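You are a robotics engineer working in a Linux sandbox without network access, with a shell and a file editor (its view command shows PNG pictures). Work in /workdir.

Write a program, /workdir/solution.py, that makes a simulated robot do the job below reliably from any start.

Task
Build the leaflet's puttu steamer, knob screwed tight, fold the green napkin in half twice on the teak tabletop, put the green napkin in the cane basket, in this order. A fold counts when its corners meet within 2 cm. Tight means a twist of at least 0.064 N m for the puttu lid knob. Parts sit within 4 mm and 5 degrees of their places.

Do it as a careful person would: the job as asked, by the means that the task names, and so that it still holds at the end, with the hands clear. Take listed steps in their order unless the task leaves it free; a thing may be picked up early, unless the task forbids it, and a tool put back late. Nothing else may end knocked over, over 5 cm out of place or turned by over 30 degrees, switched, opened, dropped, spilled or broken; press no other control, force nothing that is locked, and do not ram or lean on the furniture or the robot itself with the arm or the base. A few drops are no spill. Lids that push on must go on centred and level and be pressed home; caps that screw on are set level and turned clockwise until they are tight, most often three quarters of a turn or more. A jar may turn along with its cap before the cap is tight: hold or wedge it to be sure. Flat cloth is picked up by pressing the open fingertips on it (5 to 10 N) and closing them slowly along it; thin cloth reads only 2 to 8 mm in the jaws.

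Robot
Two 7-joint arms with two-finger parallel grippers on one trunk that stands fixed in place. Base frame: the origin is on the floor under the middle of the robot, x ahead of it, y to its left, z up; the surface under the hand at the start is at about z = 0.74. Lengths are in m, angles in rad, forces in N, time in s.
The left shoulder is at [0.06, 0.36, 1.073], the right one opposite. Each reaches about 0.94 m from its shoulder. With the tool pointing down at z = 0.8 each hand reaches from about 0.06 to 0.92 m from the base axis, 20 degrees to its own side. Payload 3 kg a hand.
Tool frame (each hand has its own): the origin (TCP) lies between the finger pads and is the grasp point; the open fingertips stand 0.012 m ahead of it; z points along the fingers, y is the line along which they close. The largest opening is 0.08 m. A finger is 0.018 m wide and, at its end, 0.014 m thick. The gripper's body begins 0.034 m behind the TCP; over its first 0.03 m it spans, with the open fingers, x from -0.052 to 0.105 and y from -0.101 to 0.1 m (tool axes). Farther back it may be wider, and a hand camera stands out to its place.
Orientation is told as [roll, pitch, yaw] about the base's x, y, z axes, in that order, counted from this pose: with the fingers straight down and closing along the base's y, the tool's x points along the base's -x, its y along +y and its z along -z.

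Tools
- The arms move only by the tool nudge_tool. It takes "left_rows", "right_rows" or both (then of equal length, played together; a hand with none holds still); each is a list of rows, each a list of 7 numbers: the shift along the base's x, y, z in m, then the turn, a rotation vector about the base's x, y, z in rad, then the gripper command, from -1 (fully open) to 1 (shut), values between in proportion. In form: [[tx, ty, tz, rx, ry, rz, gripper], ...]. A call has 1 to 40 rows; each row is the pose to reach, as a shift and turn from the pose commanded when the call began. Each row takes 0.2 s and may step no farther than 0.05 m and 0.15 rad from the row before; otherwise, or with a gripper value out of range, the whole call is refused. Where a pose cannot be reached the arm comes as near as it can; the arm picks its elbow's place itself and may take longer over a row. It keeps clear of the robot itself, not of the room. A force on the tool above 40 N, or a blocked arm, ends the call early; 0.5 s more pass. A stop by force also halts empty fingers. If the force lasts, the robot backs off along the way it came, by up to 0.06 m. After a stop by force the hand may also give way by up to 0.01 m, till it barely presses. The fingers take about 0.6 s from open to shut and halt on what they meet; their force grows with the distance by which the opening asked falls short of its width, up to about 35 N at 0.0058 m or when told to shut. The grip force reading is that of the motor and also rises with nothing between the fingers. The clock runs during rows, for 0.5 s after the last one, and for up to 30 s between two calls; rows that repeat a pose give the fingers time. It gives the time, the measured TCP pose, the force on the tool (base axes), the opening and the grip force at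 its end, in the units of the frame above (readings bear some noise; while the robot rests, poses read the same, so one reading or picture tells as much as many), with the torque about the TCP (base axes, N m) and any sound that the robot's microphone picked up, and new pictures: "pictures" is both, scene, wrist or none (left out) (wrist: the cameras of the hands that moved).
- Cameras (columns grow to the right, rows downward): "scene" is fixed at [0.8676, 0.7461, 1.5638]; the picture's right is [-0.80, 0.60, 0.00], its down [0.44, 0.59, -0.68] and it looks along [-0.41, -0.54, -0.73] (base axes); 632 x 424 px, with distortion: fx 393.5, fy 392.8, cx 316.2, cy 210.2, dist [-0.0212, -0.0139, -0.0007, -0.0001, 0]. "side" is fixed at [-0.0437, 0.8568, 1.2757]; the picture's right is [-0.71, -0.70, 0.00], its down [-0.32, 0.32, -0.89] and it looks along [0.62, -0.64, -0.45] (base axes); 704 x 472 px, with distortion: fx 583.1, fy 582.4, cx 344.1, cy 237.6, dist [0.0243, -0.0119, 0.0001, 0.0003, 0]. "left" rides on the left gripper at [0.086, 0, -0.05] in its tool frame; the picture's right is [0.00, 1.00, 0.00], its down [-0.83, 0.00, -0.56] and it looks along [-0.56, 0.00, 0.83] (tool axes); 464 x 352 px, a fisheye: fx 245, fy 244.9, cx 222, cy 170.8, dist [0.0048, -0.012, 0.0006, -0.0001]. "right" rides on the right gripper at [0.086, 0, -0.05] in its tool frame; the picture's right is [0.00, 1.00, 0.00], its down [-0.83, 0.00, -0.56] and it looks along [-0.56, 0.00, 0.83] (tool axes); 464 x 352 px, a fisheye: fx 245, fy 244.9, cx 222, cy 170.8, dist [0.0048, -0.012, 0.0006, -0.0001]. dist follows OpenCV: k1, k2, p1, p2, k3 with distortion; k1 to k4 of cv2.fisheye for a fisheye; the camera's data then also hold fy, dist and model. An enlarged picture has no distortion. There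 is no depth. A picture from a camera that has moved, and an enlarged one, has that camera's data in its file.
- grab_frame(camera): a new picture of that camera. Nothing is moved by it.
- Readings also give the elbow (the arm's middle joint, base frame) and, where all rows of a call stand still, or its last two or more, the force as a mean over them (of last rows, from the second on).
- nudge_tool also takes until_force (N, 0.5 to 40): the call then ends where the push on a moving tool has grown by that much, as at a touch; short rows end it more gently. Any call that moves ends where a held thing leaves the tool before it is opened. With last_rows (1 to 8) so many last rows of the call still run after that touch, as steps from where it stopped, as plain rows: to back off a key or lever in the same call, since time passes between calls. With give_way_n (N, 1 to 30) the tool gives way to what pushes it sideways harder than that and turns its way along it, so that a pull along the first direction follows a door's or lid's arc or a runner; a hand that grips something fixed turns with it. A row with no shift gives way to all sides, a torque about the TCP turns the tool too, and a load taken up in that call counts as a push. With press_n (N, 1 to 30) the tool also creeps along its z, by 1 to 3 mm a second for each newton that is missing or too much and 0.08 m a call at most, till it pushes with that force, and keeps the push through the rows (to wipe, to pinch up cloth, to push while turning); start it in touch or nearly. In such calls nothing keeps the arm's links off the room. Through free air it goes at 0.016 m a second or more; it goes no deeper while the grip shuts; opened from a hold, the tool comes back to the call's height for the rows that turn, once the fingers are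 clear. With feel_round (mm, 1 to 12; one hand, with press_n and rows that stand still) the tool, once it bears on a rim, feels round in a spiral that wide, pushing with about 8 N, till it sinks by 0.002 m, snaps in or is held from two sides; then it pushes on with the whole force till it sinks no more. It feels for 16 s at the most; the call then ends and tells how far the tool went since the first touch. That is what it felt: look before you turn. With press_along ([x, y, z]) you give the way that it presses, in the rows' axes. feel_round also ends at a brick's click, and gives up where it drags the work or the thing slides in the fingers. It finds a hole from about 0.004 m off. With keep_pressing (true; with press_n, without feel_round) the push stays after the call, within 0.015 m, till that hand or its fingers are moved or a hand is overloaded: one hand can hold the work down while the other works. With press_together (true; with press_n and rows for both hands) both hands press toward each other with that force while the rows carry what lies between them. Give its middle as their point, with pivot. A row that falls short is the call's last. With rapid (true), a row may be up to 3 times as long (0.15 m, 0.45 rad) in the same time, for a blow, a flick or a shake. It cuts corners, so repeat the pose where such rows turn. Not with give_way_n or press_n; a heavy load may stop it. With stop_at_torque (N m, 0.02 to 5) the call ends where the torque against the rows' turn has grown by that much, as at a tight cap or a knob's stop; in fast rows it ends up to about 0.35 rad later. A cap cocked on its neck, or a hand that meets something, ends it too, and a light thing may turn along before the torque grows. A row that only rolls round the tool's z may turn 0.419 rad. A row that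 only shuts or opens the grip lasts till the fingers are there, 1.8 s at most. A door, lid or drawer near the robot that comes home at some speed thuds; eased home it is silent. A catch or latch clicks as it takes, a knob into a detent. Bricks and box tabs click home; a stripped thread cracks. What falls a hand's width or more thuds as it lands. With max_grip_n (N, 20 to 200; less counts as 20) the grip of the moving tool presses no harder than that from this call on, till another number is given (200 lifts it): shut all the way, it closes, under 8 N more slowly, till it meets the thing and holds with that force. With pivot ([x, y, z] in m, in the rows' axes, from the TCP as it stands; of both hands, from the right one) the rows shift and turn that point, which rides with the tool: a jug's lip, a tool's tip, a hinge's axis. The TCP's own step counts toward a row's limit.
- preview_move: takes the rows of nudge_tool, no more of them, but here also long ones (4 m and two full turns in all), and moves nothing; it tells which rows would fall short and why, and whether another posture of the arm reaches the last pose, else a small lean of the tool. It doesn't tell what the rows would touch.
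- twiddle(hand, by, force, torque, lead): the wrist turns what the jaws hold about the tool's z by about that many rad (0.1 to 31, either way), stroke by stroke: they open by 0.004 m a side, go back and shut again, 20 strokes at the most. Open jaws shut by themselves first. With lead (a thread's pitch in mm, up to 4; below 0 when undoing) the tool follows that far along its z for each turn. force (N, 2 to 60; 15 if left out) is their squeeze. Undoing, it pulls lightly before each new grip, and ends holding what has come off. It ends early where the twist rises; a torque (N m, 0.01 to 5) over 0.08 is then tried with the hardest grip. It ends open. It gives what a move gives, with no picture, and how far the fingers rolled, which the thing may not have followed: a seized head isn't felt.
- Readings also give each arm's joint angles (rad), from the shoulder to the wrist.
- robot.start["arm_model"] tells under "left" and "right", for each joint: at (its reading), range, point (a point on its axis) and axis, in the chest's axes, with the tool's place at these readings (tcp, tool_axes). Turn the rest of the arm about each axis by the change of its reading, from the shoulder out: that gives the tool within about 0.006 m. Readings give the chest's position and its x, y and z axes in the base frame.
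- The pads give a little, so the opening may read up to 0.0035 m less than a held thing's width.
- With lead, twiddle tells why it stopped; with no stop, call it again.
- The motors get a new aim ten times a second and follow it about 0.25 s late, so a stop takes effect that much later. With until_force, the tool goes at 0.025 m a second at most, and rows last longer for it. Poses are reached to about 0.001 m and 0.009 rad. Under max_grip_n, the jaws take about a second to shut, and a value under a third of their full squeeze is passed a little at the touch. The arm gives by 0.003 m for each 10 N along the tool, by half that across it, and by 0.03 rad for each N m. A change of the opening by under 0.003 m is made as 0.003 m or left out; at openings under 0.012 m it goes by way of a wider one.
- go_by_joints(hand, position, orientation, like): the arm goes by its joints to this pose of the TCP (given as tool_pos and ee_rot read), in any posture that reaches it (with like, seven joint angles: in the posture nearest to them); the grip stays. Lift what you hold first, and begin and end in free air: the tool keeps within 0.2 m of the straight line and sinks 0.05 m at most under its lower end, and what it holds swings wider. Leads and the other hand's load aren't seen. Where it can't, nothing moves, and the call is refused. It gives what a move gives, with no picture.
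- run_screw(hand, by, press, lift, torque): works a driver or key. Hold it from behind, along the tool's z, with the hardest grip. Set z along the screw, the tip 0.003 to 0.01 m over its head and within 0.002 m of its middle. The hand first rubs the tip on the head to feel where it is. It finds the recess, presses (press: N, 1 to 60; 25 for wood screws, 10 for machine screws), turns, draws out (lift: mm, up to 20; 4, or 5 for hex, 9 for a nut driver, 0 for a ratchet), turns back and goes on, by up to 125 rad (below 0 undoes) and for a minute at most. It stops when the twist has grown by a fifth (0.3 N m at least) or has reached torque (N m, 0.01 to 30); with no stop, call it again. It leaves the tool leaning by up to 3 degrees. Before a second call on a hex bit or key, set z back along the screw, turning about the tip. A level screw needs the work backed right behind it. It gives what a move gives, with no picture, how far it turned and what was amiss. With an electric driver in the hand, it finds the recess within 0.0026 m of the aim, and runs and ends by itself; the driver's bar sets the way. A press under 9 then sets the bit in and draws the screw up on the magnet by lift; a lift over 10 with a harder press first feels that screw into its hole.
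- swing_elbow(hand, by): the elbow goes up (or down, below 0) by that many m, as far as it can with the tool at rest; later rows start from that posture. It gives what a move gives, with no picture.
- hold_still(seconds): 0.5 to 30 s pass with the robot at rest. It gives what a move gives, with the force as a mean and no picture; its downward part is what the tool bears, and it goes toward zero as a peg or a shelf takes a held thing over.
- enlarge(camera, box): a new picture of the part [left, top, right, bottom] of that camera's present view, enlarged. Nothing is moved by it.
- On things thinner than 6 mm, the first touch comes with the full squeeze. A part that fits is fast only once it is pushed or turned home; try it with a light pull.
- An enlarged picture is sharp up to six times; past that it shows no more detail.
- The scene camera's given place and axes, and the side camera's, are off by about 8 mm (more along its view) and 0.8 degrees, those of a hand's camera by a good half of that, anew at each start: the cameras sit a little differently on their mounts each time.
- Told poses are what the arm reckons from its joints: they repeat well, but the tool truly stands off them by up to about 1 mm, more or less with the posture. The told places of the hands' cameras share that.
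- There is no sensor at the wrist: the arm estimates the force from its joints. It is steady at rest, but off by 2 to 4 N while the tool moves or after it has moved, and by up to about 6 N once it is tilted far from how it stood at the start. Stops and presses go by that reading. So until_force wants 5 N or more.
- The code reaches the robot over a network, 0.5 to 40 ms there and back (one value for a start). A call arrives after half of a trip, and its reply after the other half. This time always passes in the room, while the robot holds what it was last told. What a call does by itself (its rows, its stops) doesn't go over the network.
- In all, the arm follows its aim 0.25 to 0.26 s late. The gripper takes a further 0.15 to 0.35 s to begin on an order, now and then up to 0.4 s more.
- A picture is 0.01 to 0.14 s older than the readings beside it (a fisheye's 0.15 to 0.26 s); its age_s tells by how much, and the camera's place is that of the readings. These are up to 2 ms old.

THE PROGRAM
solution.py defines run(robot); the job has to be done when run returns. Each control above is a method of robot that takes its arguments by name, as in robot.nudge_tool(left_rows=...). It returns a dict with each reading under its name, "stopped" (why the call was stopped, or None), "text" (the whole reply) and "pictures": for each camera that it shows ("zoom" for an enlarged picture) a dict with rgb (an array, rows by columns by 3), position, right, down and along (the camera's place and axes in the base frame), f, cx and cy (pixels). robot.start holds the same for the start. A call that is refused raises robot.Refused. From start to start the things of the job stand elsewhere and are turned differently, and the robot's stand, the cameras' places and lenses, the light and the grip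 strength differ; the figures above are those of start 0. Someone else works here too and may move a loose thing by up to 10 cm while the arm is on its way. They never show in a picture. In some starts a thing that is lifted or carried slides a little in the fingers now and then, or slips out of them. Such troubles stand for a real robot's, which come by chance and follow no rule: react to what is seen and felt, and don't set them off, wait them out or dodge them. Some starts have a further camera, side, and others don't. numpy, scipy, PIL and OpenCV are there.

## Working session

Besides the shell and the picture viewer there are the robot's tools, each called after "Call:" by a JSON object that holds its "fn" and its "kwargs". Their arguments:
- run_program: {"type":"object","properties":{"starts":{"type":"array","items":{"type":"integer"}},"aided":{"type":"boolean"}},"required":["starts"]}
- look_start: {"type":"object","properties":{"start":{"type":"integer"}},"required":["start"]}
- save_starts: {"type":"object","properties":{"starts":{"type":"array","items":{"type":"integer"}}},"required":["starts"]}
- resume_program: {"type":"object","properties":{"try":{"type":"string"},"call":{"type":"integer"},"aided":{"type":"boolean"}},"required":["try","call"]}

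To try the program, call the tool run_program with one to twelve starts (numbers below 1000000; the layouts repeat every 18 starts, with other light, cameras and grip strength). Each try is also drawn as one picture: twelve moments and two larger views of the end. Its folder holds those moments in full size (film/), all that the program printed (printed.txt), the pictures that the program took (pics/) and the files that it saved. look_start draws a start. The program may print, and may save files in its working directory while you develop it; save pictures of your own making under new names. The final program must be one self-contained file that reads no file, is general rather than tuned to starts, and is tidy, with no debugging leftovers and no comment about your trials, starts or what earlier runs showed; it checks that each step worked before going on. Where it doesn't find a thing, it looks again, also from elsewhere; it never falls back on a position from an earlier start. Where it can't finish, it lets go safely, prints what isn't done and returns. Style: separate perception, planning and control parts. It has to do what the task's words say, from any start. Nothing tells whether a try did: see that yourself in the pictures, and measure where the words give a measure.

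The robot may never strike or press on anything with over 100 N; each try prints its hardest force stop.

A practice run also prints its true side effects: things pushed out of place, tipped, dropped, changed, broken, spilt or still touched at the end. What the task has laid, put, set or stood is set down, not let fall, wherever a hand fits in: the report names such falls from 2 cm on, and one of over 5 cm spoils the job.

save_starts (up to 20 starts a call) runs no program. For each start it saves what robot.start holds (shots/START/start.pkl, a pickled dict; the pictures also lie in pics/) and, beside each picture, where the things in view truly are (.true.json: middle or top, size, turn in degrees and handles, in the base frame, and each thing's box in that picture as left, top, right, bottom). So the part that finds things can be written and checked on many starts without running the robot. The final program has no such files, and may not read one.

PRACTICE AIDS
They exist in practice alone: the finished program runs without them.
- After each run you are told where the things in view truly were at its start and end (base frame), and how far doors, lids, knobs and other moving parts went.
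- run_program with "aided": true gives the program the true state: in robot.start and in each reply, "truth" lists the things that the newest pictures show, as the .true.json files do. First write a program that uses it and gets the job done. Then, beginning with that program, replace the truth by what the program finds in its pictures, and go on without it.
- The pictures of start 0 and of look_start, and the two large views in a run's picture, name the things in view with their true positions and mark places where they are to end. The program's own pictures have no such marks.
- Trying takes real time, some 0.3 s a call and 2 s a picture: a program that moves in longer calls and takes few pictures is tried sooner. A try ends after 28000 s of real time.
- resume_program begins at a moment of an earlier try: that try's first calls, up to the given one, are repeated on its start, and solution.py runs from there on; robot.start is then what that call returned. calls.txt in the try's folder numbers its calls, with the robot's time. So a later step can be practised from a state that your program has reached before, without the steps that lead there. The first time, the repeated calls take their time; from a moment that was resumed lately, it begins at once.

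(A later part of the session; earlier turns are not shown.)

```bash
cd /workdir; rm -rf tmp/src_055; cp -r src tmp/src_055; cat src/00_geometry.py | sed -n 1,127p | grep -v '^$' | sed -n 1,100p; grep -n "bear_down\|glide\|\.move(" src/64_steamer.py | head -30
```

```text
"""Build the puttu steamer, fold the green napkin twice and lay it in the cane basket.
The file has three parts: perception (pictures to places), planning (places to
hand poses) and control (hand poses to robot calls, each step checked).
"""
import contextlib
import functools
import itertools
import re
from dataclasses import dataclass, field, replace
import cv2
import numpy as np
from scipy import ndimage
from scipy.spatial import cKDTree
from scipy.spatial.transform import Rotation
HANDS = ("left", "right")
UP = np.array([0.0, 0.0, 1.0])
FINGERS_DOWN = np.diag([-1.0, 1.0, -1.0])
FULL_OPENING = 0.08
FINGERTIP = 0.012
class StepFailed(Exception):
    """A step could not be carried out or did not pass its check."""
def other(hand):
    return "right" if hand == "left" else "left"
def vec(*values):
    return np.array(values, dtype=float)
def norm(v):
    return np.linalg.norm(v, axis=-1)
def unit(v):
    v = np.asarray(v, dtype=float)
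    return v / np.maximum(norm(v), 1e-12)[..., None]
def level(v):
    """The horizontal part of a vector."""
    return vec(v[0], v[1], 0.0)
def at_height(p, z):
    return vec(p[0], p[1], z)
def heading(v):
    return float(np.arctan2(v[1], v[0]))
def toward(angle):
    return vec(np.cos(angle), np.sin(angle), 0.0)
def wrap(angle):
    return (angle + np.pi) % (2 * np.pi) - np.pi
def angle_between(a, b):
    return float(np.arccos(np.clip(unit(a) @ unit(b), -1.0, 1.0)))
def frame(origin, angle):
    """The level pose whose x axis has the given heading."""
    return Pose(origin, turn(UP * angle))
def turn(rotation_vector):
    return Rotation.from_rotvec(rotation_vector).as_matrix()
def turn_vector(matrix):
    return Rotation.from_matrix(matrix).as_rotvec()
def turn_onto(a, b):
    """The smallest rotation that takes direction a to direction b."""
    axis = np.cross(a, b)
    if norm(axis) < 1e-9:
        axis = np.cross(a, vec(0.6, 0.48, 0.64))
    return turn(unit(axis) * angle_between(a, b))
def pointing_down(yaw=0.0, lean=(0.0, 0.0)):
    """Tool axes with the fingers down, turned by yaw; the fingertips swing toward lean (rad)."""
    return turn(vec(lean[1], -lean[0], 0.0)) @ turn(UP * yaw) @ FINGERS_DOWN
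@dataclass(frozen=True)
class Pose:
    p: np.ndarray
    R: np.ndarray
    def __matmul__(self, local):
        if isinstance(local, Pose):
            return Pose(self.p + self.R @ local.p, self.R @ local.R)
        return self.p + np.asarray(local) @ self.R.T
    def inverse(self):
        return Pose(-self.R.T @ self.p, self.R.T)
    def shifted(self, shift):
        return Pose(self.p + shift, self.R)
    def raised(self, height):
        return self.shifted(UP * height)
    def nudged(self, change):
        """Shifted by change[:3] and turned about its own origin by change[3:]."""
        return Pose(self.p + change[:3], turn(change[3:]) @ self.R)
    def blend(self, goal, share):
        return self.nudged(share * np.r_[goal.p - self.p, turn_vector(goal.R @ self.R.T)])
    @property
    def axis(self):
        return self.R[:, 2]
73:        self.rig.move(BUILDER, backed(goal, 0.04), within=0.001, speed=0.1)
87:        self.rig.move(BUILDER, Pose(self.tool.p, (pose @ second.tool).R), within=0.0006, spin=ROLL_SPEED)
93:            self.rig.move(BUILDER, path[0], speed=0.06)
95:            self.rig.move(BUILDER, *path[1:], within=0.001, speed=0.16, spin=ROLL_SPEED)
103:            self.rig.move(BUILDER, goal.raised(0.011), within=0.0004, speed=0.02)
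187:                self.rig.move(BUILDER, Pose(point, axes), within=0.0012, spin=ROLL_SPEED)
198:                self.rig.move(BUILDER, self.tool.raised(0.003))
```

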